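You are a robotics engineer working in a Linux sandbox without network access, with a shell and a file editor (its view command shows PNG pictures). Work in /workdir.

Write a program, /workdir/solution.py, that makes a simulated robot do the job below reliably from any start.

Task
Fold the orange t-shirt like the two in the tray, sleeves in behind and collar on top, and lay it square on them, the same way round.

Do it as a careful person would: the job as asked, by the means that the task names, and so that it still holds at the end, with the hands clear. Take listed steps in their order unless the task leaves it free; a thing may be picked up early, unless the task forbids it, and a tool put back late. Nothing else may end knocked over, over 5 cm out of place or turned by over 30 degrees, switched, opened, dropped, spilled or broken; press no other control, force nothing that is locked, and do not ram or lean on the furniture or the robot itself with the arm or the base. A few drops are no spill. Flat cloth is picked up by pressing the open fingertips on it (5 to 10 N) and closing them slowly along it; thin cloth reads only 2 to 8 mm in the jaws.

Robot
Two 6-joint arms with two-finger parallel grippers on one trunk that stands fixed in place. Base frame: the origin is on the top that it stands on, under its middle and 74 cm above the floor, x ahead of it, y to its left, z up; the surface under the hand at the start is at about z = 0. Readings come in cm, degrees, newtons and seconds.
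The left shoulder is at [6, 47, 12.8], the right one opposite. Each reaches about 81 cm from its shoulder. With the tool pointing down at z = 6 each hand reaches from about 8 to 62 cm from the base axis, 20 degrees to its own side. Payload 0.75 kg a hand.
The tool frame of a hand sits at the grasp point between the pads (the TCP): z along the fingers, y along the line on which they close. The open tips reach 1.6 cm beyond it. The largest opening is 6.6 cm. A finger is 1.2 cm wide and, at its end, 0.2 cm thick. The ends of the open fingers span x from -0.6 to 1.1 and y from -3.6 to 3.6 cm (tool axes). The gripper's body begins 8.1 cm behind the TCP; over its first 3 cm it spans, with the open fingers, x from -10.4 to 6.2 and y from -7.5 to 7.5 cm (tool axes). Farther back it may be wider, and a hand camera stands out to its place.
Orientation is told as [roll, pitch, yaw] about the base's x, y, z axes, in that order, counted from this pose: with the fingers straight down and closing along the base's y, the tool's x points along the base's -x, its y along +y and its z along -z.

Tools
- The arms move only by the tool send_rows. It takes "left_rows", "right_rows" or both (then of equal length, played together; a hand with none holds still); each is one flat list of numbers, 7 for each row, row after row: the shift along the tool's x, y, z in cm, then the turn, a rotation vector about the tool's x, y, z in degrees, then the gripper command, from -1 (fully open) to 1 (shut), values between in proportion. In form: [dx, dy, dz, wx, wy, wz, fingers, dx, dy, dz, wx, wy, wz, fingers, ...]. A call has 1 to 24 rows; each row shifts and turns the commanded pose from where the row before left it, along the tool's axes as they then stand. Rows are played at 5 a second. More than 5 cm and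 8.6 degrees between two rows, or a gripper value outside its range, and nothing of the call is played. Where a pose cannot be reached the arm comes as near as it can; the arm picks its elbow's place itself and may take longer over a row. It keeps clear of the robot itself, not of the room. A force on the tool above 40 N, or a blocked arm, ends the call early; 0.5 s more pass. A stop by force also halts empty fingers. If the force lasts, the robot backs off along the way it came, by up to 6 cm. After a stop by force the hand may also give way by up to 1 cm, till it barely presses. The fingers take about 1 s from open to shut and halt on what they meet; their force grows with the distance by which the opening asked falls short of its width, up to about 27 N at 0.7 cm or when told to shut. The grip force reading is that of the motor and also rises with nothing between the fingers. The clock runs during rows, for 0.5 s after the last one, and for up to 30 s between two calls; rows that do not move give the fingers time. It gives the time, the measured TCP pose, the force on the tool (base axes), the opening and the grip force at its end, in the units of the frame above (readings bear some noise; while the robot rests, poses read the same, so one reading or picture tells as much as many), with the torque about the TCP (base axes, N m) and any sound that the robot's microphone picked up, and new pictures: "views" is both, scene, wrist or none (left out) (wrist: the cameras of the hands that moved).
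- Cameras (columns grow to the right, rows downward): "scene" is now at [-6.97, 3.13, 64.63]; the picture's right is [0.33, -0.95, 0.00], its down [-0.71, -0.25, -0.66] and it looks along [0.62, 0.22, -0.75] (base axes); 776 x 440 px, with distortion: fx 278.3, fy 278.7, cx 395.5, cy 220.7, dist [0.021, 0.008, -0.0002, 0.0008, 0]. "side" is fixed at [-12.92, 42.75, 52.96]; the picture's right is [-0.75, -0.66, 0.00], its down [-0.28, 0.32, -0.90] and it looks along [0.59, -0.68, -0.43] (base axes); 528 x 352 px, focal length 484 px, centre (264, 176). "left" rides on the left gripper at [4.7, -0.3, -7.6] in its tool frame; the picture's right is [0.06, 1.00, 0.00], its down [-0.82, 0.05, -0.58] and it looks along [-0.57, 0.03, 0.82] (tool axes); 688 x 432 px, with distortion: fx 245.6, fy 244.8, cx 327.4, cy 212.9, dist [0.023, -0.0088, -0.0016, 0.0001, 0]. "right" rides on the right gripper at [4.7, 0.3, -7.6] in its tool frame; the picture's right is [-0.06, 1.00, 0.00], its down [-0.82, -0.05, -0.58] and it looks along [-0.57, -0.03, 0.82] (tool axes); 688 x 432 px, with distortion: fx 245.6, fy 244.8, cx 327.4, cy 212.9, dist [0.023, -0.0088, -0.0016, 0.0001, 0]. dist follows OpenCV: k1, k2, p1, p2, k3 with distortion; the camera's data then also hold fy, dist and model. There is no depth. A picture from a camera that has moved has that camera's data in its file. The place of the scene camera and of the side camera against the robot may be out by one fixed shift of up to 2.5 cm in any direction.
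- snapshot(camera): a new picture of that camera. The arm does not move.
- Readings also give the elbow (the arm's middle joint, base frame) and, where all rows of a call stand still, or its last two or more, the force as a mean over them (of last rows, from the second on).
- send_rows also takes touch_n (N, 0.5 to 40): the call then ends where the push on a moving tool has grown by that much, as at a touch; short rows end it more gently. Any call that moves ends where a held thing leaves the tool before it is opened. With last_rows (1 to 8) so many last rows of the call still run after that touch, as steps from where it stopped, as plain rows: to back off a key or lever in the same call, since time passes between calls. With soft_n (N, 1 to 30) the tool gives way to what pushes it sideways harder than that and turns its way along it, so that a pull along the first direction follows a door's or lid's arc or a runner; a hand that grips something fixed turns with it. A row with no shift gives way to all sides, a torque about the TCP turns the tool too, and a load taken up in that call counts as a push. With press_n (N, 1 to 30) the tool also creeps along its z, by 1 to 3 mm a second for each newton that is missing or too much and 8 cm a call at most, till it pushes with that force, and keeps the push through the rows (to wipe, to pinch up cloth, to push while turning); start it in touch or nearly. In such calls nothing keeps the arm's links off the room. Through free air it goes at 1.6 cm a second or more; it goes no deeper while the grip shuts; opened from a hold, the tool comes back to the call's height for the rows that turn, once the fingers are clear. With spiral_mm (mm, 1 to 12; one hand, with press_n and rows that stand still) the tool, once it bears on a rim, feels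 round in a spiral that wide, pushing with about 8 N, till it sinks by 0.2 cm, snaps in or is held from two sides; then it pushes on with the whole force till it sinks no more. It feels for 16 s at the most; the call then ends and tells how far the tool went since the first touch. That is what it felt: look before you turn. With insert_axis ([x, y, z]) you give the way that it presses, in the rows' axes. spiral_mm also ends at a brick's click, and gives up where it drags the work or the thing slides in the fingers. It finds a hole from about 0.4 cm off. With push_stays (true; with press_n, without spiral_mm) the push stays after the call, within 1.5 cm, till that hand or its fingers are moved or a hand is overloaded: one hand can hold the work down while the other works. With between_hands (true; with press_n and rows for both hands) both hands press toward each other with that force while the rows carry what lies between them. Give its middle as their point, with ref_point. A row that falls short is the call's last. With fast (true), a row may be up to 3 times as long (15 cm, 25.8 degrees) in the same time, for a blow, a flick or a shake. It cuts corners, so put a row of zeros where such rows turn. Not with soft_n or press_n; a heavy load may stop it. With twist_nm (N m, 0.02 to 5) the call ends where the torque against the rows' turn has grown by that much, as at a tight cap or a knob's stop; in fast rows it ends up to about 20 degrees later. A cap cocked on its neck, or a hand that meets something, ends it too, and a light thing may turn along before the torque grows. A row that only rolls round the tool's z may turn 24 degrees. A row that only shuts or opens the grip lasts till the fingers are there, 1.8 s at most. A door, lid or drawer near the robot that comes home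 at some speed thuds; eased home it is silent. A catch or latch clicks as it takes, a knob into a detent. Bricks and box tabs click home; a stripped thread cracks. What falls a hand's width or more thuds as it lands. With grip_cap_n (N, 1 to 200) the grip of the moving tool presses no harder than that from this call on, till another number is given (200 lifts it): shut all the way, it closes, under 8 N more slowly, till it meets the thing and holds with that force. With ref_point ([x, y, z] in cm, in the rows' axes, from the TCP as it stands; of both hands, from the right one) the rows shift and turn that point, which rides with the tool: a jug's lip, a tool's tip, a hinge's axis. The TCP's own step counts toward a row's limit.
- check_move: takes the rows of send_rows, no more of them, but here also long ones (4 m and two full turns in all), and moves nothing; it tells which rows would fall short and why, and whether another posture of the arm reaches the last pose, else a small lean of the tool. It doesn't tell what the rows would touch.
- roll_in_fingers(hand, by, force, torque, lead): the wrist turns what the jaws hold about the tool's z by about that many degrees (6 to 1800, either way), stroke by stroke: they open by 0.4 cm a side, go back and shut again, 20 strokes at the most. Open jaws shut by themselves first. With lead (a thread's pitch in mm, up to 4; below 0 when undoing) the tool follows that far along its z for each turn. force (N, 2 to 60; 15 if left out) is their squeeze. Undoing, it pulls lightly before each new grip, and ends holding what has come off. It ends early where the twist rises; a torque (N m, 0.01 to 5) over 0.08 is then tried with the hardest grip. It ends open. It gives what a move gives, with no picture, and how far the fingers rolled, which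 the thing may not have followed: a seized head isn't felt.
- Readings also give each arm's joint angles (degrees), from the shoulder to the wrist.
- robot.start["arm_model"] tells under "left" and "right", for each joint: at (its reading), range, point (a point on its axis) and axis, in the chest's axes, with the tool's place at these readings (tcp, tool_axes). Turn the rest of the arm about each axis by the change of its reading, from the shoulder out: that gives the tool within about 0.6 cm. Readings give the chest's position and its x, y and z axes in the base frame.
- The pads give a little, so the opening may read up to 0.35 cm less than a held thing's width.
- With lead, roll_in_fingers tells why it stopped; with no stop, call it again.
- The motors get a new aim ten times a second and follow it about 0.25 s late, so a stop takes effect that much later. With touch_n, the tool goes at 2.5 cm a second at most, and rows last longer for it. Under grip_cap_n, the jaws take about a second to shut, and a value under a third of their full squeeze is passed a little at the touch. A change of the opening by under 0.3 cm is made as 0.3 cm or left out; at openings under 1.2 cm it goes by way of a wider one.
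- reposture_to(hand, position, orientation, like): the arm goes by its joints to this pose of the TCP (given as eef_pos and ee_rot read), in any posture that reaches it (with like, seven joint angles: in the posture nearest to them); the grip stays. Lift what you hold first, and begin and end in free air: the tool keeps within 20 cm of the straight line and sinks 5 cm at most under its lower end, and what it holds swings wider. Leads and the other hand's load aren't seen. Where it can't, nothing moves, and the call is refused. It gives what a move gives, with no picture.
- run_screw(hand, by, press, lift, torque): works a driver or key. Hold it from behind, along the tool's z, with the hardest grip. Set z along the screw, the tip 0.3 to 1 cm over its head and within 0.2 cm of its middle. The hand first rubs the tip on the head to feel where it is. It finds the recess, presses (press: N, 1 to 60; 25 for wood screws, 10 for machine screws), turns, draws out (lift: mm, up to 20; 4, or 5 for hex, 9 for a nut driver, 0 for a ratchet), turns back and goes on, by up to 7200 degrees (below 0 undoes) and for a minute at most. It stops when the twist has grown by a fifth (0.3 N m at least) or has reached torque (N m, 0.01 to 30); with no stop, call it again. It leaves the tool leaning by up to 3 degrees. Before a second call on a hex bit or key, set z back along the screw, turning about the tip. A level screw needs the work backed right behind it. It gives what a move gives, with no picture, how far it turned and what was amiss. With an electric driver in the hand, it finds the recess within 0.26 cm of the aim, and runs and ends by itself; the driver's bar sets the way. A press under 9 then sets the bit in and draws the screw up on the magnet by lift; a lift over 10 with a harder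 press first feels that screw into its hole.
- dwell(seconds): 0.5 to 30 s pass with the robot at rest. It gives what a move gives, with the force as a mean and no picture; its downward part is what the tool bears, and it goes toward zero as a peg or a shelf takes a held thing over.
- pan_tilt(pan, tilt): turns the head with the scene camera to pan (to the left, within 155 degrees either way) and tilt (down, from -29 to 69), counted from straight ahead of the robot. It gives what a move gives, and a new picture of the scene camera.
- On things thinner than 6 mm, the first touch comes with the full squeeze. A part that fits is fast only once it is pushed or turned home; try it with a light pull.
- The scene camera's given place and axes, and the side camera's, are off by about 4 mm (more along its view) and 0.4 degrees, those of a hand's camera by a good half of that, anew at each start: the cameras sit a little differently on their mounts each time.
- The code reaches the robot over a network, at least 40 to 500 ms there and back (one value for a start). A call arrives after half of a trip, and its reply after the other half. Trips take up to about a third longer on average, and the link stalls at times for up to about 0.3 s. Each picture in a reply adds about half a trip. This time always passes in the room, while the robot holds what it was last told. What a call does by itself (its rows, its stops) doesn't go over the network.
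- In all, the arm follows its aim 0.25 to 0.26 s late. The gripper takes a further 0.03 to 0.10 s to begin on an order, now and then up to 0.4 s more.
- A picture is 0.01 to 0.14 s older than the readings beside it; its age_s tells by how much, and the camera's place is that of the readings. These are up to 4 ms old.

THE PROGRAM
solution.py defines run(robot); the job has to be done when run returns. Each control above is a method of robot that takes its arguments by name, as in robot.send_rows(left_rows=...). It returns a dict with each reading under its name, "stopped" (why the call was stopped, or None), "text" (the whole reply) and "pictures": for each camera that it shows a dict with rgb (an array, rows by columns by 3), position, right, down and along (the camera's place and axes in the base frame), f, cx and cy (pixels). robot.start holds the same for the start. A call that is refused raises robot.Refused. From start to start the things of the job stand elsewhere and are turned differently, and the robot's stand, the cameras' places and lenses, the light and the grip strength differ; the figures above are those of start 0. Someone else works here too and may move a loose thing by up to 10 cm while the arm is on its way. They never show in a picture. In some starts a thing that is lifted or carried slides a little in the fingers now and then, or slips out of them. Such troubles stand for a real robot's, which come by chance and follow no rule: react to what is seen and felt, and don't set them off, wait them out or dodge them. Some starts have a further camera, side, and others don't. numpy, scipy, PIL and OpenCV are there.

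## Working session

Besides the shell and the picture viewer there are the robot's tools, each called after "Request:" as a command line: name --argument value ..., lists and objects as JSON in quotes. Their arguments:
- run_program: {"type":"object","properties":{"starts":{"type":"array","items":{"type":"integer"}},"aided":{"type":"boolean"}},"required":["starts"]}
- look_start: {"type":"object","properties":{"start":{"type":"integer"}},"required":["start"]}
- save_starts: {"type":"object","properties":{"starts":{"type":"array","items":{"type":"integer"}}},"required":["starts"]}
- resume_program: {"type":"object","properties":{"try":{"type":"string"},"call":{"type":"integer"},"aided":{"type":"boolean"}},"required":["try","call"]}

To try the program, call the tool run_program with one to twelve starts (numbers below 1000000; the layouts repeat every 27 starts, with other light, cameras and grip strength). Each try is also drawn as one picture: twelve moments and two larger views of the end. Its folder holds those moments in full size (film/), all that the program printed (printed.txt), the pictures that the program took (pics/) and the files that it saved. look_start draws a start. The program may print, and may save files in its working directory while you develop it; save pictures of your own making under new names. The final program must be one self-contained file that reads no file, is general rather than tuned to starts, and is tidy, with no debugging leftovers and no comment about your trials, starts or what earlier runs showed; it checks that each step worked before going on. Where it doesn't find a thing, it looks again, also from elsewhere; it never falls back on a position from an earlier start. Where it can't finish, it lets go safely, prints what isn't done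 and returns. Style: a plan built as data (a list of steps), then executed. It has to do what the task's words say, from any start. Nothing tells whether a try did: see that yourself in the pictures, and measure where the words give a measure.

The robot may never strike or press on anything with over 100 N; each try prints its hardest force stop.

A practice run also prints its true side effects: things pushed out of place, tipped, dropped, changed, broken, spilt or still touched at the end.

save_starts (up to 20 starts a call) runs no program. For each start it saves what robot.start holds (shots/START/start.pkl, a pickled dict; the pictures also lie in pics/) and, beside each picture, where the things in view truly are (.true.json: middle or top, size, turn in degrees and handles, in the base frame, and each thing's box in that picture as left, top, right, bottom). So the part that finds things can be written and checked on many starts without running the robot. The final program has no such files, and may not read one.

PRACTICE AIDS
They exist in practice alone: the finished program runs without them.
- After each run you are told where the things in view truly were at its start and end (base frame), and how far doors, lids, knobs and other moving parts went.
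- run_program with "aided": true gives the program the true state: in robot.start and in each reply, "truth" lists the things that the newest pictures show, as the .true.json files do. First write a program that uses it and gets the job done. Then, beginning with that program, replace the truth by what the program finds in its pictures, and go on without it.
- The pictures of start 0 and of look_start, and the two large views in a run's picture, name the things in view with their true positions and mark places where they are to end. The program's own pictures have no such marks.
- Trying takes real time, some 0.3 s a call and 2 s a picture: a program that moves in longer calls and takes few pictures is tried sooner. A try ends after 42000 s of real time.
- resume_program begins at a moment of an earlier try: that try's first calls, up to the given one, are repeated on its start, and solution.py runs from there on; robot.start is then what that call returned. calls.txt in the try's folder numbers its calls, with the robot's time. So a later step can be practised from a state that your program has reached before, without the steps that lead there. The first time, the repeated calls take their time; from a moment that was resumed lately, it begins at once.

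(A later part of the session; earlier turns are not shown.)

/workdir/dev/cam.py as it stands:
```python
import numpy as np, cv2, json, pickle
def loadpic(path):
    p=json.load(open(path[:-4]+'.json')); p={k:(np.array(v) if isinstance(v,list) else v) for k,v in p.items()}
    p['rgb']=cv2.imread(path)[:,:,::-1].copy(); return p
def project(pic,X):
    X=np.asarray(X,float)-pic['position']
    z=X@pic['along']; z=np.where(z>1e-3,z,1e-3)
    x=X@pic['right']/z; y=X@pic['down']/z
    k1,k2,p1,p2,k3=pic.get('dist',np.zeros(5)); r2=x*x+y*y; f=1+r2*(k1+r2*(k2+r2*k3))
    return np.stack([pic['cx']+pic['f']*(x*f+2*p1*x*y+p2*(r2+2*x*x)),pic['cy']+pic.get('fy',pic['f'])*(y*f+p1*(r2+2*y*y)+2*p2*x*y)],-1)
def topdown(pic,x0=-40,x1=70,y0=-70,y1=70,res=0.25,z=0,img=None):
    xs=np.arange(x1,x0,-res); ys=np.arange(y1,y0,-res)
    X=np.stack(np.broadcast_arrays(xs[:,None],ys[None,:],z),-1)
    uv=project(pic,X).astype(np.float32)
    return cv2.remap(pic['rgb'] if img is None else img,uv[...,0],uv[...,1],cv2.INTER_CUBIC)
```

```bash
cd /workdir; cat src/c_arms.py
```

```text
# ---------------------------------------------------------------- arms
# A hand's key is (x, y, z, yaw, lean, tilt, give in yaw, in lean, in tilt): where its
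# fingertips are, how it should stand, and how readily each angle yields to the arm's limits.
# The jaws close across the yaw; lean points the fingers along the yaw, tilt to its left.

HANDS = ("left", "right")
SHOULDERS = np.array([[6, 47, 12.8], [6, -47, 12.8]])
UPPER_ARM, FOREARM, WRIST_TO_TIP, TCP_TO_TIP, WIDEST = 30.6, 30.0, 21.6, 1.6, 6.6
HAND_BALLS = np.array([[0, 0, -2.5, 2.0], [0, 0, -6.5, 2.8], [0, 5.3, -10, 2.8], [0, -5.3, -10, 2.8],
                       [-8.7, 0, -13, 3.6], [2.5, 0, -11, 4.0], [0, 0, -16, 4.2], [0, 0, -21.6, 4.5]])
FREE, STEADY, LEVEL = (90, 35, 35), (15, 25, 20), (8, 20, 1.5)
PARKED = np.array([[26, 39, 33, -40, 0, 0, *FREE], [26, -39, 33, 40, 0, 0, *FREE]], float)


def key(xy, z, yaw, lean=0, tilt=0, give=STEADY):
    xy = np.asarray(xy, float)
    return np.stack(np.broadcast_arrays(xy[..., 0], xy[..., 1], z, yaw, lean, tilt, *give), -1)


def alone(hand, hand_key):
    """Keys of both hands, the other one parked."""
    keys = np.stack([hand_key, hand_key], -2)
    keys[..., 1 - hand, :] = PARKED[1 - hand]
    return keys


def abreast(frame, ahead, z, span, lean=10, tilt=0, give=STEADY):
    """Keys of both hands on either side of the frame's axis; tilt points the fingers ahead."""
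    yaw = np.asarray(frame)[..., 2]
    return np.stack([key(at(frame, ahead, side * np.asarray(span) / 2), z, yaw - side * 90, lean, side * tilt, give)
                     for side in (1, -1)], -2)


def tool_axes(angles):
    cy, cl, ct = np.moveaxis(np.cos(np.radians(angles)), -1, 0)
    sy, sl, st = np.moveaxis(np.sin(np.radians(angles)), -1, 0)
    columns = ((-cl, sl * st, -sl * ct), (0 * cl, ct, st), (sl, cl * st, -cl * ct))
    return [np.stack([cy * a - sy * b, sy * a + cy * b, c], -1) for a, b, c in columns]


def strain(tips, angles):
    """By how much each hand oversteps each of its limits (about cm; below zero where it does not)."""
    x, y, z = tool_axes(angles)
    wrist = tips - WRIST_TO_TIP * z - SHOULDERS
    stretch, radius, bearing = norm(wrist), norm(wrist[..., :2]), heading(wrist)
    cosine = (UPPER_ARM ** 2 + stretch ** 2 - FOREARM ** 2) / (2 * UPPER_ARM * stretch)
    rise = np.arctan2(wrist[..., 2], radius) + np.arccos(np.clip(cosine, -1, 0.97))
    elbow = UPPER_ARM * np.concatenate([np.cos(rise)[..., None] * way(bearing), np.sin(rise)[..., None]], -1)
    forearm = unit(wrist - elbow)
    bend = np.degrees(np.arccos(np.clip(dot(forearm, z), -1, 1)))
    roll = wrap(np.degrees(np.arctan2(-dot(forearm, y), -dot(forearm, x))), angles[..., 0] - bearing)
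    hinge = dot(np.cross(forearm, z)[..., :2], way(bearing + 90))

    balls = tips[..., None, :] + HAND_BALLS[:, :3] @ np.stack([x, y, z], -2)
    arm = (wrist + SHOULDERS)[..., None, :] - np.array([[7.0], [14.0]]) * forearm[..., None, :]
    balls, radii = np.concatenate([balls, arm], -2), np.r_[HAND_BALLS[:, 3], 4.5, 4.5]
    post = np.interp(balls[..., 2], (12, 22, 54, 62), (5, 3.5, 3.5, 8))
    left, right = balls[..., 0, :, :], balls[..., 1, :, :]
    apart = dot(left, left)[..., :, None] + dot(right, right)[..., None, :] - 2 * left @ np.swapaxes(right, -1, -2)
    meeting = (radii[:, None] + radii - np.sqrt(np.abs(apart))).max((-1, -2))
    return np.stack([stretch - 58, 15 - radius, (13 - np.degrees(rise)) / 3,
                     (bend - 119) / 3, (16 - bend) / 3, -20 * (hinge + 0.2), (np.abs(roll) - 162) / 3,
                     (radii + post - norm(balls[..., :2])).max(-1),
                     (radii + np.minimum(tips[..., 2:], 6) - balls[..., 2])[..., 2:].max(-1),
                     np.stack([meeting, meeting], -1)], -1)


def postures(keys, rounds=9):
    """The feasible angles nearest to those of the keys, their cost, and the strain that is left."""
    tips, wanted, give = keys[..., :3], keys[..., 3:6], keys[..., 6:]

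    def residuals(angles):
        both = np.concatenate([(angles - wanted) / give, 4 * np.maximum(strain(tips, angles), 0)], -1)
        return both.reshape(*both.shape[:-2], -1)

    angles = wanted.copy()
    now = residuals(angles)
    trust = np.full(now.shape[:-1], 25.0)
    for _ in range(rounds):
        slopes = np.stack([(residuals(angles + nudge) - now) * 20 for nudge in np.eye(6).reshape(6, 2, 3) / 20], -2)
        step = -np.linalg.solve(slopes @ np.swapaxes(slopes, -1, -2), slopes @ now[..., None])[..., 0]
        length = np.minimum(norm(step), trust)
        trial = angles + (unit(step) * length[..., None]).reshape(angles.shape)
        then = residuals(trial)
        better = dot(then, then) < dot(now, now)
        angles[better], now[better] = trial[better], then[better]
        trust = np.where(better, np.minimum(1.5 * trust, 25), 0.35 * length)
    return angles, dot(now, now), strain(tips, angles).max((-1, -2))


def effort(*path, between=1):
    """How awkward each of several paths is for the arms; infinite where it cannot be followed."""
    path = np.broadcast_arrays(*path)
    shares = np.arange(between + 1) / (between + 1)
    keys = [a + (b - a) * share for a, b in zip(path, path[1:]) for share in shares] + [path[-1]]
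    keys = np.stack(keys)
    angles, cost, left_over = postures(keys)
    midway = strain((keys[1:] + keys[:-1])[..., :3] / 2, (angles[1:] + angles[:-1]) / 2).max((0, -1, -2), initial=0)
    return np.where((left_over.max(0) < 0.7) & (midway < 2), cost.sum(0) / (between + 1), np.inf)


def cheapest(options, bias, cost, batch=120):
    """The option with the least bias + cost, trying those of low bias first; and that sum."""
    order = np.argsort(bias)[:np.isfinite(bias).sum()]
    best, least = None, np.inf
    for start in range(0, min(len(order), 8 * batch), batch):
        some = order[start:start + batch]
        if bias[some[0]] > least or (best is not None and start >= 2 * batch):
            break
        total = bias[some] + cost(options[some])
        if total.min() < least:
            best, least = options[some[total.argmin()]], total.min()
    return best, least


class Arms:
    """Moves both hands along keys and keeps track of what they were last told."""

    def __init__(self, robot):
        self.robot = robot
        self.reading = robot.start
        self.opening = self.read("gripper_width")
        self.keys = PARKED.copy()
        self.angles = self.keys[:, 3:6].copy()
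        self.adopt_reading()

    def read(self, name):
        return np.array([self.reading[f"{hand}_{name}"] for hand in HANDS], float)

    def rotations(self):
        return Rotation.from_euler("xyz", self.read("ee_rot"), degrees=True).as_matrix() * (-1, 1, -1)

    def tips(self):
        return self.read("eef_pos") + TCP_TO_TIP * self.rotations()[..., 2]

    def holding(self):
        return (self.opening == 0) & (self.read("gripper_width") > 0.05)

    def adopt_reading(self):
        yaw, tilt, lean = Rotation.from_matrix(self.rotations() * (-1, 1, -1)).as_euler("ZXY", degrees=True).T
        self.angles = np.stack([wrap(yaw, self.angles[:, 0]), -lean, tilt], -1)
        self.keys = np.hstack([self.tips(), self.angles, [STEADY, STEADY]])
        self.trim = np.zeros((2, 3))

    def lag(self):
        """What has to be added to the keys for the soft arms to arrive at them."""
        return np.clip(self.trim + self.keys[:, :3] - self.tips(), -2.5, 2.5)

    def move(self, *path, opening=None, trim=0.0, pace=4.6, pause=0, view=False):
        """Follows the keys, at so many cm a row, with the jaws set to the opening."""
        if opening is not None:
            self.opening = np.broadcast_to(opening, 2).astype(float)
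        trim = np.broadcast_to(trim, (2, 3))
        poses = [np.hstack([self.keys[:, :3] + self.trim, self.angles])]
        for goal in path or [self.keys]:
            poses += self.leg(poses[-1], goal, trim, pace)
            self.keys, self.trim, self.angles = goal.copy(), trim.copy(), poses[-1][:, 3:]
        places, rotations = self.tool_poses(np.array(poses + poses[-1:] * pause))
        shifts = np.einsum("nhij,nhi->nhj", rotations[:-1], np.diff(places, axis=0))
        grips = np.broadcast_to(1 - 2 * self.opening / WIDEST, shifts.shape[:2]).clip(-1, 1)
        rows = np.dstack([shifts, self.turns(rotations), grips])
        parts = np.array_split(rows, -(-len(rows) // 24))
        for part in parts:
            orders = {f"{hand}_rows": part[:, i].ravel().tolist() for i, hand in enumerate(HANDS)}
            if view and part is parts[-1]:
                orders["views"] = "scene"
            self.reading = self.robot.send_rows(**orders)
            if self.reading["stopped"] or "short by" in self.reading["text"]:
                self.adopt_reading()
                raise Setback(self.reading["stopped"] or "a hand fell short of its place")

    def leg(self, pose, goal, trim, pace):
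        """Poses from this one to the goal, each within one row's limits of the one before."""
        change = goal - self.keys
        if not change[:, 3:].any() and norm(change[:, :3]).max() < 1.5:
            fine = np.array([pose, np.hstack([goal[:, :3] + trim, pose[:, 3:]])])
        else:
            count = int(max(norm(change[:, :3]).max() / 3, np.abs(change[:, 3:6]).max() / 8)) + 2
            keys = np.linspace(self.keys, goal, count)
            angles = postures(keys, rounds=14)[0]
            angles[0] = pose[:, 3:]
            angles[1:-1] = (angles[:-2] + 2 * angles[1:-1] + angles[2:]) / 4
            fine = np.dstack([keys[..., :3] + np.linspace(self.trim, trim, count), angles])
        fine = ndimage.zoom(fine, (6 - 5 / len(fine), 1, 1), order=1, mode="nearest")
        places, rotations = self.tool_poses(fine)
        rows = np.maximum(norm(np.diff(places, axis=0)) / pace, norm(self.turns(rotations)) / 8.2).max(-1)
        done = np.r_[0, np.cumsum(rows + 1e-6)]
        marks = np.linspace(0, done[-1], int(np.ceil(done[-1])) + 1)[1:]
        values = [np.interp(marks, done, value) for value in fine.reshape(len(fine), -1).T]
        return list(np.transpose(values).reshape(-1, 2, 6))

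    @staticmethod
    def tool_poses(poses):
        rotations = np.stack(tool_axes(poses[..., 3:]), -1)
        return poses[..., :3] - TCP_TO_TIP * rotations[..., 2], rotations

    @staticmethod
    def turns(rotations):
        steps = np.swapaxes(rotations[:-1], -1, -2) @ rotations[1:]
        return Rotation.from_matrix(steps.reshape(-1, 3, 3)).as_rotvec(degrees=True).reshape(-1, 2, 3)
```

```bash
cd /workdir; cat src/d_scene.py src/e_cloth.py
```

```text
# ---------------------------------------------------------------- camera, table and tray
# The frames of the pile and of the tray lie in their middles and head from the collar's end to the fold's.

PILE_LENGTH, PILE_WIDTH, PILE_TOP = 22.9, 18.9, 4.6
PILE_OUTLINE = [(-11.4, 5.4), (-10.3, 2), (-10.3, -2), (-11.4, -5.4), (-9.3, -9.3), (0, -9.3), (11.3, -8.4),
                (11.3, 8.4), (0, 9.3), (-9.3, 9.3)]
FOOT_OUTLINE = [(-2.7, 41.4), (1.7, 37.0), (10.2, 37.0), (16.5, 43.3), (16.5, 52)]
TRAY_OUTLINE = box(-15, 15, 11.75)


def find_camera_error(picture):
    """How far the head camera is off its given place, from where it sees the arms' feet."""
    light = from_above(picture, np.zeros(6), 0).max(-1)
    dark = blur(np.clip(2 - 2.8 * light / np.median(light[norm(MAP - (20, 0)) < 35]), 0, 1), 0.2)
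    points, normals = border(FOOT_OUTLINE, 0.5, closed=False)
    shifts = grid(*[np.arange(-6, 6, 0.15)] * 2)
    places, pixels = [], []
    for mirror in ((1, 1), (1, -1)):
        inner, outer = (sample(dark, shifts[:, None] + (points + side * normals) * mirror) for side in (-0.4, 0.4))
        contrast = (inner - outer).mean(-1)
        if contrast.max() < 0.35:
            return None
        places.append(np.r_[points.mean(0) * mirror, 0])
        pixels.append(project(picture, places[-1] + np.r_[shifts[contrast.argmax()], 0], np.zeros(6)))
    return least_squares(lambda error: np.r_[(project(picture, places, error) - pixels).ravel() / 0.4,
                                             error[:3] / 1.5, error[3:] / 0.3], np.zeros(6)).x


def green_mask(image):
    red, green, blue = np.moveaxis(blur(image, 0.2), -1, 0)
    return morph((green > 1.02 * red) & (green > 1.12 * blue) & (green > 50), cv2.MORPH_OPEN, 0.5)


def find_pile(picture, error):
    green = ndimage.binary_fill_holes(largest(green_mask(from_above(picture, error, PILE_TOP - 1))))
    if area(green) < 0.75 * PILE_LENGTH * PILE_WIDTH:
        return None
    guesses = np.r_[MAP[green].mean(0), 0] + grid((-0.5, 0, 0.5), (-0.5, 0, 0.5), range(-180, 180, 3))
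    frame, quality = fit_outline(blur(green, 0.3), PILE_OUTLINE, guesses)
    return frame if quality > 0.45 else None


def find_tray(picture, error, guess, slack):
    """The tray's frame, within the slack (cm) of the guess: a grey rectangle on the wood."""
    red, _, blue = np.moveaxis(blur(from_above(picture, error, 1.2), 0.2), -1, 0)
    grey = np.clip(1.3 - (red - blue) / (0.18 * red + 1), 0, 1) * np.clip((235 - blue) / 60, 0, 1)
    steps = np.arange(-slack, slack + 0.1, 0.8)
    frame, quality = fit_outline(blur(grey, 0.25), TRAY_OUTLINE, guess + grid(steps, steps, 4 * steps))
    return frame if quality > 0.25 else None


def find_table(picture, error, tray):
    """The table's top: the wide wooden region that the robot stands on."""
    wood, orange, _ = colours(from_above(picture, error, 0))
    covered = (off_box(tray, MAP, 15, 11.75) < 1.5) | (off_robot(MAP) < 1.5)
    top = ndimage.binary_fill_holes(morph(wood | orange | covered, cv2.MORPH_OPEN, 1))
    return depth_in(hull(largest(depth_in(top) > 13, norm(MAP - (15, 0)) < 35))) > -13


def off_box(frames, points, half_length, half_width):
    """How far the points lie outside of a rectangle about the frame's origin."""
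    beyond = np.abs(local(frames, points)) - (half_length, half_width)
    return norm(np.maximum(beyond, 0)) + np.minimum(beyond.max(-1), 0)


def off_robot(points):
    """How far points on the table are from the camera's post and the arms' feet."""
    feet = [norm(points - shoulder[:2] + (1, 0)) - 11 for shoulder in SHOULDERS]
    return np.minimum.reduce([norm(points) - 5.5] + feet)


# ---------------------------------------------------------------- the shirt

SHIRT_LENGTH, HEM_WIDTH = 42.0, 30.5
SUN_V, SUN_RADIUS, WAVES_V, WAVES_HALF_SIZE = 13.4, 2.5, 18.1, (2.2, 4.7)
FOLD_V = 22.6


def find_print(redness, mask):
    """The shirt's frame according to the sun and waves on its chest, or None if they don't show whole."""
    pale = blur(1 - redness, 0.5)
    spots = grid(np.arange(SUN_V - 4.5, WAVES_V + 3, 0.75), np.arange(-6.75, 7, 0.75))
    sun = np.clip(0.5 + SUN_RADIUS - norm(spots - (SUN_V, 0)), 0, 1)
    waves = np.clip(0.5 - off_box(np.array([WAVES_V, 0, 0]), spots, *WAVES_HALF_SIZE), 0, 1)
    pattern = sun + 0.7 * waves
    pattern, spots = unit(pattern - pattern.mean()), spots - (SUN_V, 0)

    def likeness(frames):
        values = sample(pale, placed(frames, spots))
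        values -= values.mean(-1, keepdims=True)
        return values @ pattern / np.hypot(norm(values), 1.5)

    blobs = (blur(pale, 1.2) - blur(pale, 3)) * (depth_in(morph(mask, cv2.MORPH_CLOSE, 5)) > 2)
    peaks = (blobs == ndimage.maximum_filter(blobs, 9)) & (blobs > 0.1)
    if not peaks.any():
        return None
    around = grid((-0.8, 0, 0.8), (-0.8, 0, 0.8), range(0, 360, 12))
    guesses = np.vstack([np.r_[peak, 0] + around for peak in MAP[peaks][np.argsort(-blobs[peaks])[:4]]])
    frame, quality = refine(likeness, guesses[likeness(guesses).argmax()])
    return np.r_[at(frame, -SUN_V), frame[2]] if quality > 0.76 else None


class Cloth:
    """The orange shirt as it is seen from above."""

    def __init__(self, redness, mask):
        self.frame = find_print(redness, mask)
        if self.frame is not None:
            mask = mask | (off_box(np.r_[at(self.frame, WAVES_V), self.frame[2]], MAP, *WAVES_HALF_SIZE) < 0.5)
        self.mask = largest(blur(ndimage.binary_fill_holes(mask), 0.35) > 0.5)
        self.cells = MAP[self.mask]
        self.middle = self.cells.mean(0)
        self.area = area(self.mask)
        self.edge = self.trace()

    def trace(self):
        """The outline, counter-clockwise, as a point every half centimetre."""
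        loops = cv2.findContours(self.mask.astype(np.uint8), cv2.RETR_EXTERNAL, cv2.CHAIN_APPROX_NONE)[0]
        loop = max(loops, key=len)[:, 0, ::-1] * CELL + MAP_ORIGIN
        loop = ndimage.gaussian_filter1d(loop, 1.5, axis=0, mode="wrap")
        run = np.r_[0, np.cumsum(norm(np.diff(loop, axis=0)))]
        return np.stack([np.interp(np.arange(0, run[-1], 0.5), run, values) for values in loop.T], -1)

    def bends(self, span):
        """The angle inside the outline at each of its points, measured over this span."""
        before, after = (np.roll(self.edge, side * int(2 * span), 0) - self.edge for side in (1, -1))
        return (heading(before) - heading(after)) % 360

    def inside(self, point, radius):
        """The middle of the cloth that lies within this radius of a point of its edge."""
        return self.cells[norm(self.cells - point) < radius].mean(0)

    def hem(self, expected, doubt):
        """The two ends of a straight edge of the hem's width near where it was put, or None."""
        bends = self.bends(4)
        corners = np.flatnonzero((bends == ndimage.minimum_filter1d(bends, 11, mode="wrap")) & (bends < 140))
        best, least = None, 6.0
        for first, last in grid(corners, corners).astype(int):
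            stretch = np.roll(self.edge, -first, 0)[:(last - first) % len(self.edge) + 1]
            ends = stretch[[0, -1]]
            width = norm(ends[1] - ends[0])
            if not 23 < width < 34.5 or len(stretch) / 2 > width + 7:
                continue
            bow = np.abs(local(np.r_[ends[0], heading(ends[1] - ends[0])], stretch)[:, 1]).mean()
            misplaced = min(np.sum((norm(order - expected) / doubt) ** 2) for order in (ends, ends[::-1]))
            fault = ((width - HEM_WIDTH) / 5) ** 2 + (bow / 1.6) ** 2 + misplaced
            if fault < least:
                best, least = ends, fault
        return best

    def extent(self, frame, starts, direction):
        """How far the cloth goes on from each of these local points in a local direction."""
        steps = np.arange(0, 45, CELL)
        rays = placed(frame, starts)[:, None] + steps[:, None] * way(frame[2] + direction)
        return steps[(sample(self.mask, rays) < 0.5).argmax(-1)]

    def flat(self):
        """The shirt's frame if it lies spread with its front up, else None."""
        if self.frame is None:
            return None
        levels = np.arange(FOLD_V - 1, 35)
        left, right = (self.extent(self.frame, grid(levels, [0]), side) for side in (90, -90))
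        if min(left.min(), right.min()) < 10.5 or not 26.5 < np.median((left + right)[:5]) < 33:
            return None
        if abs(np.median((left - right)[:5])) > 5 or not self.yoke_open(self.frame):
            return None
        skew = np.degrees(np.polyfit(levels, (left - right) / 2, 1)[0])
        return self.turned(0.5 * skew) if abs(skew) < 14 else None

    def halved(self):
        """The shirt's frame and length if it lies front up with its lower half behind, else None."""
        if self.frame is None:
            return None
        across = np.arange(-9, 9.1)
        ends = 15 + self.extent(self.frame, grid([15], across), 0)
        slope, length = np.polyfit(across, ends, 1)
        if abs(length - PILE_LENGTH) > 2 or abs(slope) > 0.2 or np.ptp(ends - slope * across) > 2.5:
            return None
        frame = self.turned(-0.6 * np.degrees(slope))
        sides = [self.extent(frame, grid([8, 13, 18], [0]), side).min() for side in (90, -90)]
        beyond_collar = self.extent(frame, grid([10], across), 180).max() - 10
        return (frame, length) if min(sides) > 11.5 and beyond_collar < 2 and self.yoke_open(frame) else None

    def yoke_open(self, frame):
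        return self.extent(frame, grid([10], np.arange(-8, 8.1)), 180).min() > 5.5

    def turned(self, angle):
        """The print's frame, turned about the print."""
        frame = np.r_[at(self.frame, 15), self.frame[2] + angle]
        return np.r_[at(frame, -15), frame[2]]


def find_cloth(picture, error, table, height=0.7):
    _, orange, redness = colours(from_above(picture, error, height))
    mask = largest(ndimage.binary_fill_holes(orange), table)
    return Cloth(redness, mask) if area(mask & table) > 80 else None
```

```bash
cd /workdir; cat dev/spy.py dev/vt.py dev/fake.py dev/mont.py
```

```text
# ---- development only: records every call
import os, time, pickle, json
INRUN=os.path.basename(os.path.dirname(os.getcwd()))=='runs'
START=int(os.getcwd().split('start')[-1]) if INRUN else 0
_LOG=open('log.txt','w') if INRUN else None
_print=print
def log(*a): _print(*[np.round(x,1).tolist() if isinstance(x,(np.ndarray,np.floating)) else x for x in a],file=_LOG,flush=True)
print=log
class Spy:
    def __init__(s,r): s.r=r; s.start=r.start; s.Refused=r.Refused; s.k=0; s.rec=[]; s.truth={}; s.cpu=time.process_time(); s.see(r.start)
    def see(s,r):
        for t in r.get('truth') or []: s.truth[t['name']]=t
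    def __getattr__(s,n):
        def call(**k):
            import inspect
            tag='.'.join([f.function for f in inspect.stack(0)[1:5] if f.function not in('move','run','<lambda>','execute','_run','<module>','_run_code','_run_module_code')][:2][::-1])
            cpu=time.process_time()-s.cpu
            r=getattr(s.r,n)(**k); s.k+=1; s.see(r)
            line=f"{s.k} {tag} t={r.get('time_s')}"+(f" cpu={cpu:.1f}" if cpu>0.5 else '')
            for h in HANDS:
                if h+'_eef_pos' in r and n=='send_rows':
                    R=Rotation.from_euler('xyz',r[h+'_ee_rot'],degrees=True).as_matrix(); t=np.array(r[h+'_eef_pos'])-1.6*R[:,2]
                    if norm(t-PARKED[HANDS.index(h),:3])>3: line+=f" |{h[0]} {t[0]:.1f},{t[1]:.1f},{t[2]:.1f} F{r[h+'_wrist_force'][2]:.0f} w{r[h+'_gripper_width']}"
            if r.get('stopped') or 'short by' in r['text']: line+=' !! '+str(r.get('stopped'))+' '+' '.join(l for l in r['text'].split('\n') if 'short by' in l)
            log(line)
            for c,p in (r.get('pictures') or {}).items():
                f=f"v{s.k:03d}_{tag}_{c}"; cv2.imwrite(f+'.png',p['rgb'][:,:,::-1]); json.dump({k:(v.tolist() if hasattr(v,'tolist') else v) for k,v in p.items() if k!='rgb'},open(f+'.json','w'))
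            s.rec.append((s.k,tag,{k:v for k,v in r.items() if k!='pictures'}))
            if INRUN and r.get('pictures'): pickle.dump(s.rec,open('rec.pkl','wb'))
            s.cpu=time.process_time()
            return r
        return call
import sys,glob,json,pickle,os,time
sys.path.insert(0,'/workdir/dev')
from cam import loadpic
from mont import mont
for f in sorted(glob.glob('/workdir/src/[a-y]_*.py')): exec(compile(open(f).read(),f,'exec'))
Z3=np.zeros(6)
class Canvas:
    def __init__(s,img,x0=2,x1=60,y0=-40,y1=30,ppc=6,title=''):
        s.x1,s.y1,s.ppc=x1,y1,ppc
        X,Y=np.meshgrid(np.arange(x1,x0,-1/ppc),np.arange(y1,y0,-1/ppc),indexing='ij'); s.P=np.stack([X,Y],-1)
        s.im=np.ascontiguousarray(np.stack([sample(img[...,k],s.P) for k in (2,1,0)],-1).clip(0,255).astype(np.uint8)); s.n=0; s.text(title)
    def px(s,p): p=np.asarray(p); return np.stack([(s.y1-p[...,1])*s.ppc,(s.x1-p[...,0])*s.ppc],-1).round().astype(np.int32)
    def mask(s,m,c=(255,0,0)):
        cs,_=cv2.findContours((sample(m,s.P)>0.5).astype(np.uint8),cv2.RETR_LIST,cv2.CHAIN_APPROX_NONE); cv2.drawContours(s.im,cs,-1,c,1); return s
    def poly(s,p,c=(0,0,0)): cv2.polylines(s.im,[s.px(p)],True,c,1,cv2.LINE_AA); return s
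    def dots(s,p,c=(0,0,0),r=3):
        for q in np.reshape(p,(-1,2)): cv2.circle(s.im,tuple(map(int,s.px(q))),r,c,-1)
        return s
    def text(s,t):
        s.n+=1; cv2.putText(s.im,t,(3,13*s.n),0,0.42,(0,0,0),3); cv2.putText(s.im,t,(3,13*s.n),0,0.42,(0,255,255),1); return s
def name(f): return os.path.basename(os.path.dirname(f)).replace('_start','/')+' '+os.path.basename(f)[1:-10]
# kinematic stand-in used only to catch programming errors before a real run
import numpy as np, pickle, json, sys, os
from scipy.spatial.transform import Rotation as Rot
R0=np.diag([-1.,1,-1])
class Fake:
    class Refused(Exception): pass
    def __init__(s,i,script):
        s.start=pickle.load(open(f'/workdir/shots/{i}/start.pkl','rb')); s.truth=json.load(open(f'/workdir/shots/{i}/pics/000_scene.true.json'))['things']
        s.start['truth']=s.truth; s.t=0; s.script=script; s.n=0
        s.p={h:(np.array(s.start[h+'_eef_pos']),Rot.from_euler('xyz',s.start[h+'_ee_rot'],degrees=True).as_matrix()@R0) for h in('left','right')}
    def out(s,cam=None):
        s.n+=1; s.t+=0.8; r=dict(s.start); r['pictures']={cam:s.start['pictures'][cam]} if cam else {}; r['time_s']=round(s.t,1)
        for h,(p,R) in s.p.items(): r[h+'_eef_pos']=list(p); r[h+'_ee_rot']=list(np.round(Rot.from_matrix(R@R0).as_euler('xyz',degrees=True),1))
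        s.script(s); return r
    def send_rows(s,**k):
        for h in s.p:
            if h+'_rows' in k:
                rows=np.reshape(k[h+'_rows'],(-1,7)); assert len(rows)<=24; n=len(rows)
                for x in rows:
                    p,R=s.p[h]; assert np.linalg.norm(x[:3])<=5 and np.linalg.norm(x[3:6])<=8.6,x
                    s.p[h]=(p+R@x[:3],R@Rot.from_rotvec(x[3:6],degrees=True).as_matrix())
        s.t+=n*0.2; return s.out()
    def snapshot(s,camera): return s.out(camera)
    def pan_tilt(s,pan,tilt): return s.out('scene')
import sys,cv2,numpy as np,os
def mont(files,out,cols=2,w=None):
    ims=[cv2.imread(f) if isinstance(f,str) else f for f in files]
    W=w or max(i.shape[1] for i in ims)
    ims=[cv2.resize(i,(W,int(round(i.shape[0]*W/i.shape[1]))),interpolation=cv2.INTER_AREA if W<i.shape[1] else cv2.INTER_CUBIC) for i in ims]
    H=max(i.shape[0] for i in ims)
    rows=(len(ims)+cols-1)//cols
    c=np.zeros((rows*H,cols*W,3),np.uint8)
    for k,(i,f) in enumerate(zip(ims,files)):
        y,x=k//cols*H,k%cols*W
        c[y:y+i.shape[0],x:x+W]=i
        if isinstance(f,str):
            cv2.putText(c,os.path.basename(f)[:-4],(x+4,y+16),0,0.55,(0,0,0),3);cv2.putText(c,os.path.basename(f)[:-4],(x+4,y+16),0,0.55,(0,255,255),1)
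    cv2.imwrite(out,c)
if __name__=='__main__':
    mont(sys.argv[4:],sys.argv[1],int(sys.argv[2]),int(sys.argv[3]))
```

```bash
cd /workdir; wc -l dev/*.py; cat dev/e6.py; cat dev/common.py | head -120
```

```text
    7 dev/c1.py
   15 dev/cam.py
   26 dev/common.py
   14 dev/e1.py
    6 dev/e10.py
   32 dev/e11.py
   28 dev/e12.py
   26 dev/e2.py
   13 dev/e3.py
   45 dev/e4.py
  113 dev/e5.py
  124 dev/e6.py
   25 dev/e7.py
   25 dev/e8.py
   16 dev/e9.py
   24 dev/fake.py
   11 dev/lg.py
   60 dev/lib0.py
  107 dev/lib1.py
  126 dev/lib2.py
   16 dev/mont.py
   16 dev/seq.py
   32 dev/spy.py
   21 dev/vt.py
  928 total
PARK={'left':(20,33),'right':(20,-38)}
def park(b,hands=HANDS,tag='park',views='scene',up=10):
    b.go(tag,views=views,**{h:[W(b.aim(h),max(up,b.aim(h)[2])),W(PARK[h],28,-45 if h=='left' else 45)] for h in hands})
def wrap(a): return (a+180)%360-180
def held(b,hands=HANDS): return all(b.last[h+'_gripper_width']>0.05 for h in hands)
def diagonal(b):
    m=np.array(b.shirt['centre']); X=26
    b.go('above',right=[W(m,15,30,gcmd(4.5)),W(m,4.2,30)],left=W([22,30],30,-45))
    b.go('shut',right=1)
    b.go('hang',right=[W(m,20),W([X,6],46,60)])
    low=min(b.corners()[:,2].min(),b.shirt['neck'][2]); L=min(44,46-low)
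    b.go('trail',right=[W([X,8],L+1),W([X,-22],L-12)],step=3.5)
    c=b.corners(); k=np.argmax(c[:2,1]-c[:2,2]); tip=c[k]; log('tip',tip,k)
    b.pinch({'left':(tip[:2]+[0,-0.5],-90)},lean=24)
    b.go('open',right=-0.5)
    b.go('hang',left=[W(tip,20),W([X,-4],53)],right=W([22,-34],30,60))
    L=49
    b.go('trail',left=[W([X,-8],L+1),W([X,20],L-11)],step=3.5,views='scene')
    c=b.corners(); n=np.array(b.shirt['neck']); j=2+np.argmax(-c[2:,1]-c[2:,2]); tip=c[j] if c[j,1]<n[1]+1 else n; log('tip',tip,j)
    b.pinch({'right':(tip[:2]+[0,1.0],90)},lean=24)
    d=L-2
    b.go('lift',right=[W(tip,15),W([44,-6-d/2],33,60)],left=[W([X,20],L-10),W([44,-6+d/2],33,-60)])
    b.go('lay',right=W([14,-6-d/2],1.5),left=W([14,-6+d/2],1.5),step=3.5)
    b.go('open',left=0,right=0)
    park(b,tag='diag')
    return k
def pair(b,pl,pr,width=4.0,lean=0):
    """pinch two points, closing across the line between them; returns the yaws for a pair along y"""
    e=unit(pl-pr); n=np.array([-e[1],e[0]]); turn=wrap(90-ang(e))
    y={'left':-90-turn,'right':90-turn}
    b.pinch({'left':(pl,y['left']),'right':(pr,y['right'])},width=width,lean={'left':lean*e,'right':-lean*e})
    return turn
def carry(b,tag,keys,span,**kw):
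    """keys: (mid, heading of right->left, z, lean vector, outward lean)"""
    out={h:[] for h in HANDS}
    for m,a,z,ln,ol in keys:
        e=dirv(a)
        for h,sg in (('left',1),('right',-1)):
            out[h].append(W(np.asarray(m)+sg*e*span/2,z,a-90-sg*90,lean=np.asarray(ln)+sg*ol*e))
    b.go(tag,**out,**kw)
O=np.zeros(2)
def swing(m0,a0,z0,m1,a1,z1,ol=0):
    return [(m0+(np.asarray(m1)-m0)*t,a0+wrap(a1-a0)*t,z0+(z1-z0)*t,O,ol) for t in (0,1/3,2/3,1)]
def spread(b,c0,c1,span,H,tag,first):
    pl,pr=(c0,c1) if c0[1]>c1[1] else (c1,c0)
    pair(b,pl,pr)
    m=(pl+pr)/2; a=ang(pl-pr); a=90+wrap(a-90)
    carry(b,'lift',[(m,a,15,O,0)],min(span,np.linalg.norm(pl-pr)+1)) if False else None
    front_far=(pl is c0)==(first==0)
    if front_far or tag!='flat':
        carry(b,'hang',swing(m,a,15,[40,-6],90,H)+[([55 if H>45 else 48,-6],90,H-1,O,0)],span,views='scene')
        carry(b,'lay',[([11,-6],90,3,O,0),([8,-6],90,1.0,np.array([-10,0]),0)],span,step=3.5)
    else:
        carry(b,'hang',swing(m,a,15,[25,-6],90,H)+[([12,-6],90,H-1,O,0)],span,views='scene')
        carry(b,'lay',[([13,-6],90,43,O,0),([50,-6],90,4,O,0),([53,-6],90,1.0,O,0)],span,step=3.5)
    b.go('open',left=gcmd(3),right=gcmd(3))
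    park(b,tag=tag)
def frame(b):
    c=b.corners()[:,:2]; n=np.array(b.shirt['neck'][:2]); v=unit(c[:2].mean(0)-n)
    return n-2*v,dirv(ang(v)+90),v
def run(robot):
    b=Bot(robot); V=VARIANTS[START]; log(V)
    b.head(0,60)
    k=diagonal(b)
    c=b.corners()[:,:2]; sl=c[3-k]
    if sl[0]>c[1-k][0]+1 and np.linalg.norm(sl-c[k])<36:
        e=unit(sl-c[k]); spread(b,c[k]+1.5*e,sl-1.8*e,31,42,'mid',k); c=b.corners()[:,:2]
    e=unit(c[1]-c[0]); n=np.array([-e[1],e[0]]); n*=np.sign(n@(np.array(b.shirt['centre'][:2])-c[0]))
    if np.linalg.norm(c[1]-c[0])<20: return
    spread(b,c[0]+1.5*e+1.0*n,c[1]-1.5*e+1.0*n,28,51,'flat',0)
    if b.shirt['lies_open']<0.65: return
    # side folds
    o,u,v=frame(b); c=b.corners()[:,:2]; hem=c[:2].mean(0); u=u*np.sign(u[1])
    sg=V['side']
    S=o+sg*V['uf']*u+(2.3+V['inset'])*v; Hm=hem+sg*V['uf']*u-V['inset']*v
    near,far=(S,Hm) if S[0]<Hm[0] else (Hm,S)
    pair(b,near,far,width=V['width'])
    span=np.linalg.norm(S-Hm)+0.3; m=(S+Hm)/2; a=ang(near-far)%360
    d=np.array([-1.,0])*sg; M=np.array([30.,-6]); B=M+9.5*d; h=V['h']
    carry(b,'hang',swing(m,a,12,B-17*d,90,h+18),span,views='scene')
    b.snap('left','hang')
    carry(b,'layB',[(B+V['over']*d,90,h,O,0)],span,step=3.0,views='scene')
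    tl=-d*V['tilt']
    carry(b,'layA',[(B-9*d,90,h-7,tl/2,0),(B-18.5*d,90,1.8,tl,0)],span,step=3.0,views='scene')
    b.go('open',left=gcmd(2.2),right=gcmd(2.2))
    carry(b,'out',[(B-21*d,90,3,tl,0),(B-22*d,90,10,tl/2,0)],span)
    park(b,tag='strip')
    # half fold
    n=np.array(b.shirt['neck'][:2]); sy=np.sign(n[1]+6); y=n[1]-sy*20.5
    x=n[0]; log('mid',x,y)
    near,far=np.array([x-7.3,y]),np.array([x+7.3,y])
    pl,pr=(near,far) if sy<0 else (far,near)
    pair(b,pl,pr,width=V['width']+0.5,lean=24)
    a=180 if sy<0 else 0; span=15
    carry(b,'hang',swing((pl+pr)/2,a,10,[x,y],a,24,24)[::3]+swing(np.array([x,y]),a,24,[20,-2],90,24,24)[1:],span,views='scene')
    b.snap('left','hang')
    tl=np.array([V['tilt'],0])
    carry(b,'lay',[([21,-2],90,21,O,24),([41,-2],90,2.5,tl,24)],span,step=3.0)
    b.go('open',left=gcmd(2.5),right=gcmd(2.5))
    carry(b,'out',[([44,-2],90,4,tl,24),([44,-2],90,11,O,24)],span)
    park(b,tag='packet')
    g=b.truth['folded green t-shirt']; c=np.array(g['centre'][:2]); a=dirv(g['yaw']-90); turn=wrap(ang(a))
    n=np.array(b.shirt['neck'][:2]); X=np.array([1.,0]); Y=np.array([0,1.]); al=np.array([-a[1],a[0]])
    if V['carry']=='fold':
        p=n+18.5*X; b.pinch({'left':(p,-90)},width=5)
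        b.go('lift',left=[W(p-10*X,12),W(p-12*X,29)],views='scene')
        b.go('carry',left=[W(c-11*a,29,-90+turn)],hold=2,views='scene')
        b.go('lay',left=[W(c-10*a,25),W(c+10*a,6.5,lean=25*a)],step=2.5); e=a
    elif V['carry']=='collar':
        p=n+1.0*X; b.pinch({'left':(p,-90)},width=5)
        b.go('lift',left=[W(p+10*X,12),W(p+12*X,27)],views='scene')
        b.go('carry',left=[W(c+11*a,27,-90+turn)],hold=2,views='scene')
        b.go('lay',left=[W(c+10*a,23),W(c-8*a,6.5,lean=-25*a)],step=2.5); e=-a
    else:
        p=n+9.5*X+8*Y; b.pinch({'left':(p,0)},width=5)
        b.go('lift',left=[W(p-9*Y,11),W(p-10*Y,26)],views='scene')
        b.go('carry',left=[W(c-9*al,26,turn)],hold=2,views='scene')
        b.go('lay',left=[W(c-8*al,22),W(c+8.5*al,6.5,lean=25*al)],step=2.5); e=al
    b.go('open',left=gcmd(3.0))
    b.go('up',left=[W(b.aim('left')[:2]+2*e,12),W(c+[0,-5],24,0,lean=0)],views='wrist')
    b.go('end',left=W([22,10],30,-45),views='scene')
VARIANTS={}
for i,s in enumerate([1,6,12,16,19,27,28,33,34,36,24,25]):
    VARIANTS[s]=dict(side=(1,-1)[i%2],uf=9.0,inset=(1.8,1.2,2.4)[i%3],width=(4,3)[i//2%2],h=(16,17.5)[i//3%2],over=0,tilt=(40,0,25)[i//4%3],carry=('fold','collar','side','fold')[i%4])
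PARK={'left':(20,33),'right':(20,-38)}
def park(b,hands=HANDS,tag='park',views='scene',up=10):
    b.go(tag,views=views,**{h:[W(b.aim(h),max(up,b.aim(h)[2])),W(PARK[h],28,-45 if h=='left' else 45)] for h in hands})
def wrap(a): return (a+180)%360-180
def held(b,hands=HANDS): return all(b.last[h+'_gripper_width']>0.05 for h in hands)
def pair(b,pl,pr,width=4.0,lean=0,press=9):
    """pinch two points, closing across the line between them; returns the yaws for a pair along y"""
    e=unit(pl-pr); n=np.array([-e[1],e[0]]); turn=wrap(90-ang(e))
    y={'left':-90-turn+FLIP['left'],'right':90-turn+FLIP['right']}
    b.pinch({'left':(pl,y['left']),'right':(pr,y['right'])},width=width,press=press,lean={'left':lean*e,'right':-lean*e})
    return turn
def carry(b,tag,keys,span,**kw):
    """keys: (mid, heading of right->left, z, lean vector, outward lean)"""
    out={h:[] for h in HANDS}
    for m,a,z,ln,ol in keys:
        e=dirv(a)
        for h,sg in (('left',1),('right',-1)):
            out[h].append(W(np.asarray(m)+sg*e*span/2,z,a-90-sg*90+FLIP[h],lean=np.asarray(ln)+sg*ol*e*(FLIP[h]==0 or m[1]<10)))
    b.go(tag,**out,**kw)
O=np.zeros(2)
def swing(m0,a0,z0,m1,a1,z1,ol=0):
    return [(m0+(np.asarray(m1)-m0)*t,a0+wrap(a1-a0)*t,z0+(z1-z0)*t,O,ol) for t in (0,1/3,2/3,1)]
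def resumed(b):
    for h in HANDS:
        y=-45 if h=='left' else 45; R=stance(h,P(PARK[h],28),y); b.cmd[h]=(P(PARK[h],28)-TIP*R[:,2],R); b.yaw[h]=y
FLIP={'left':0,'right':0}
```

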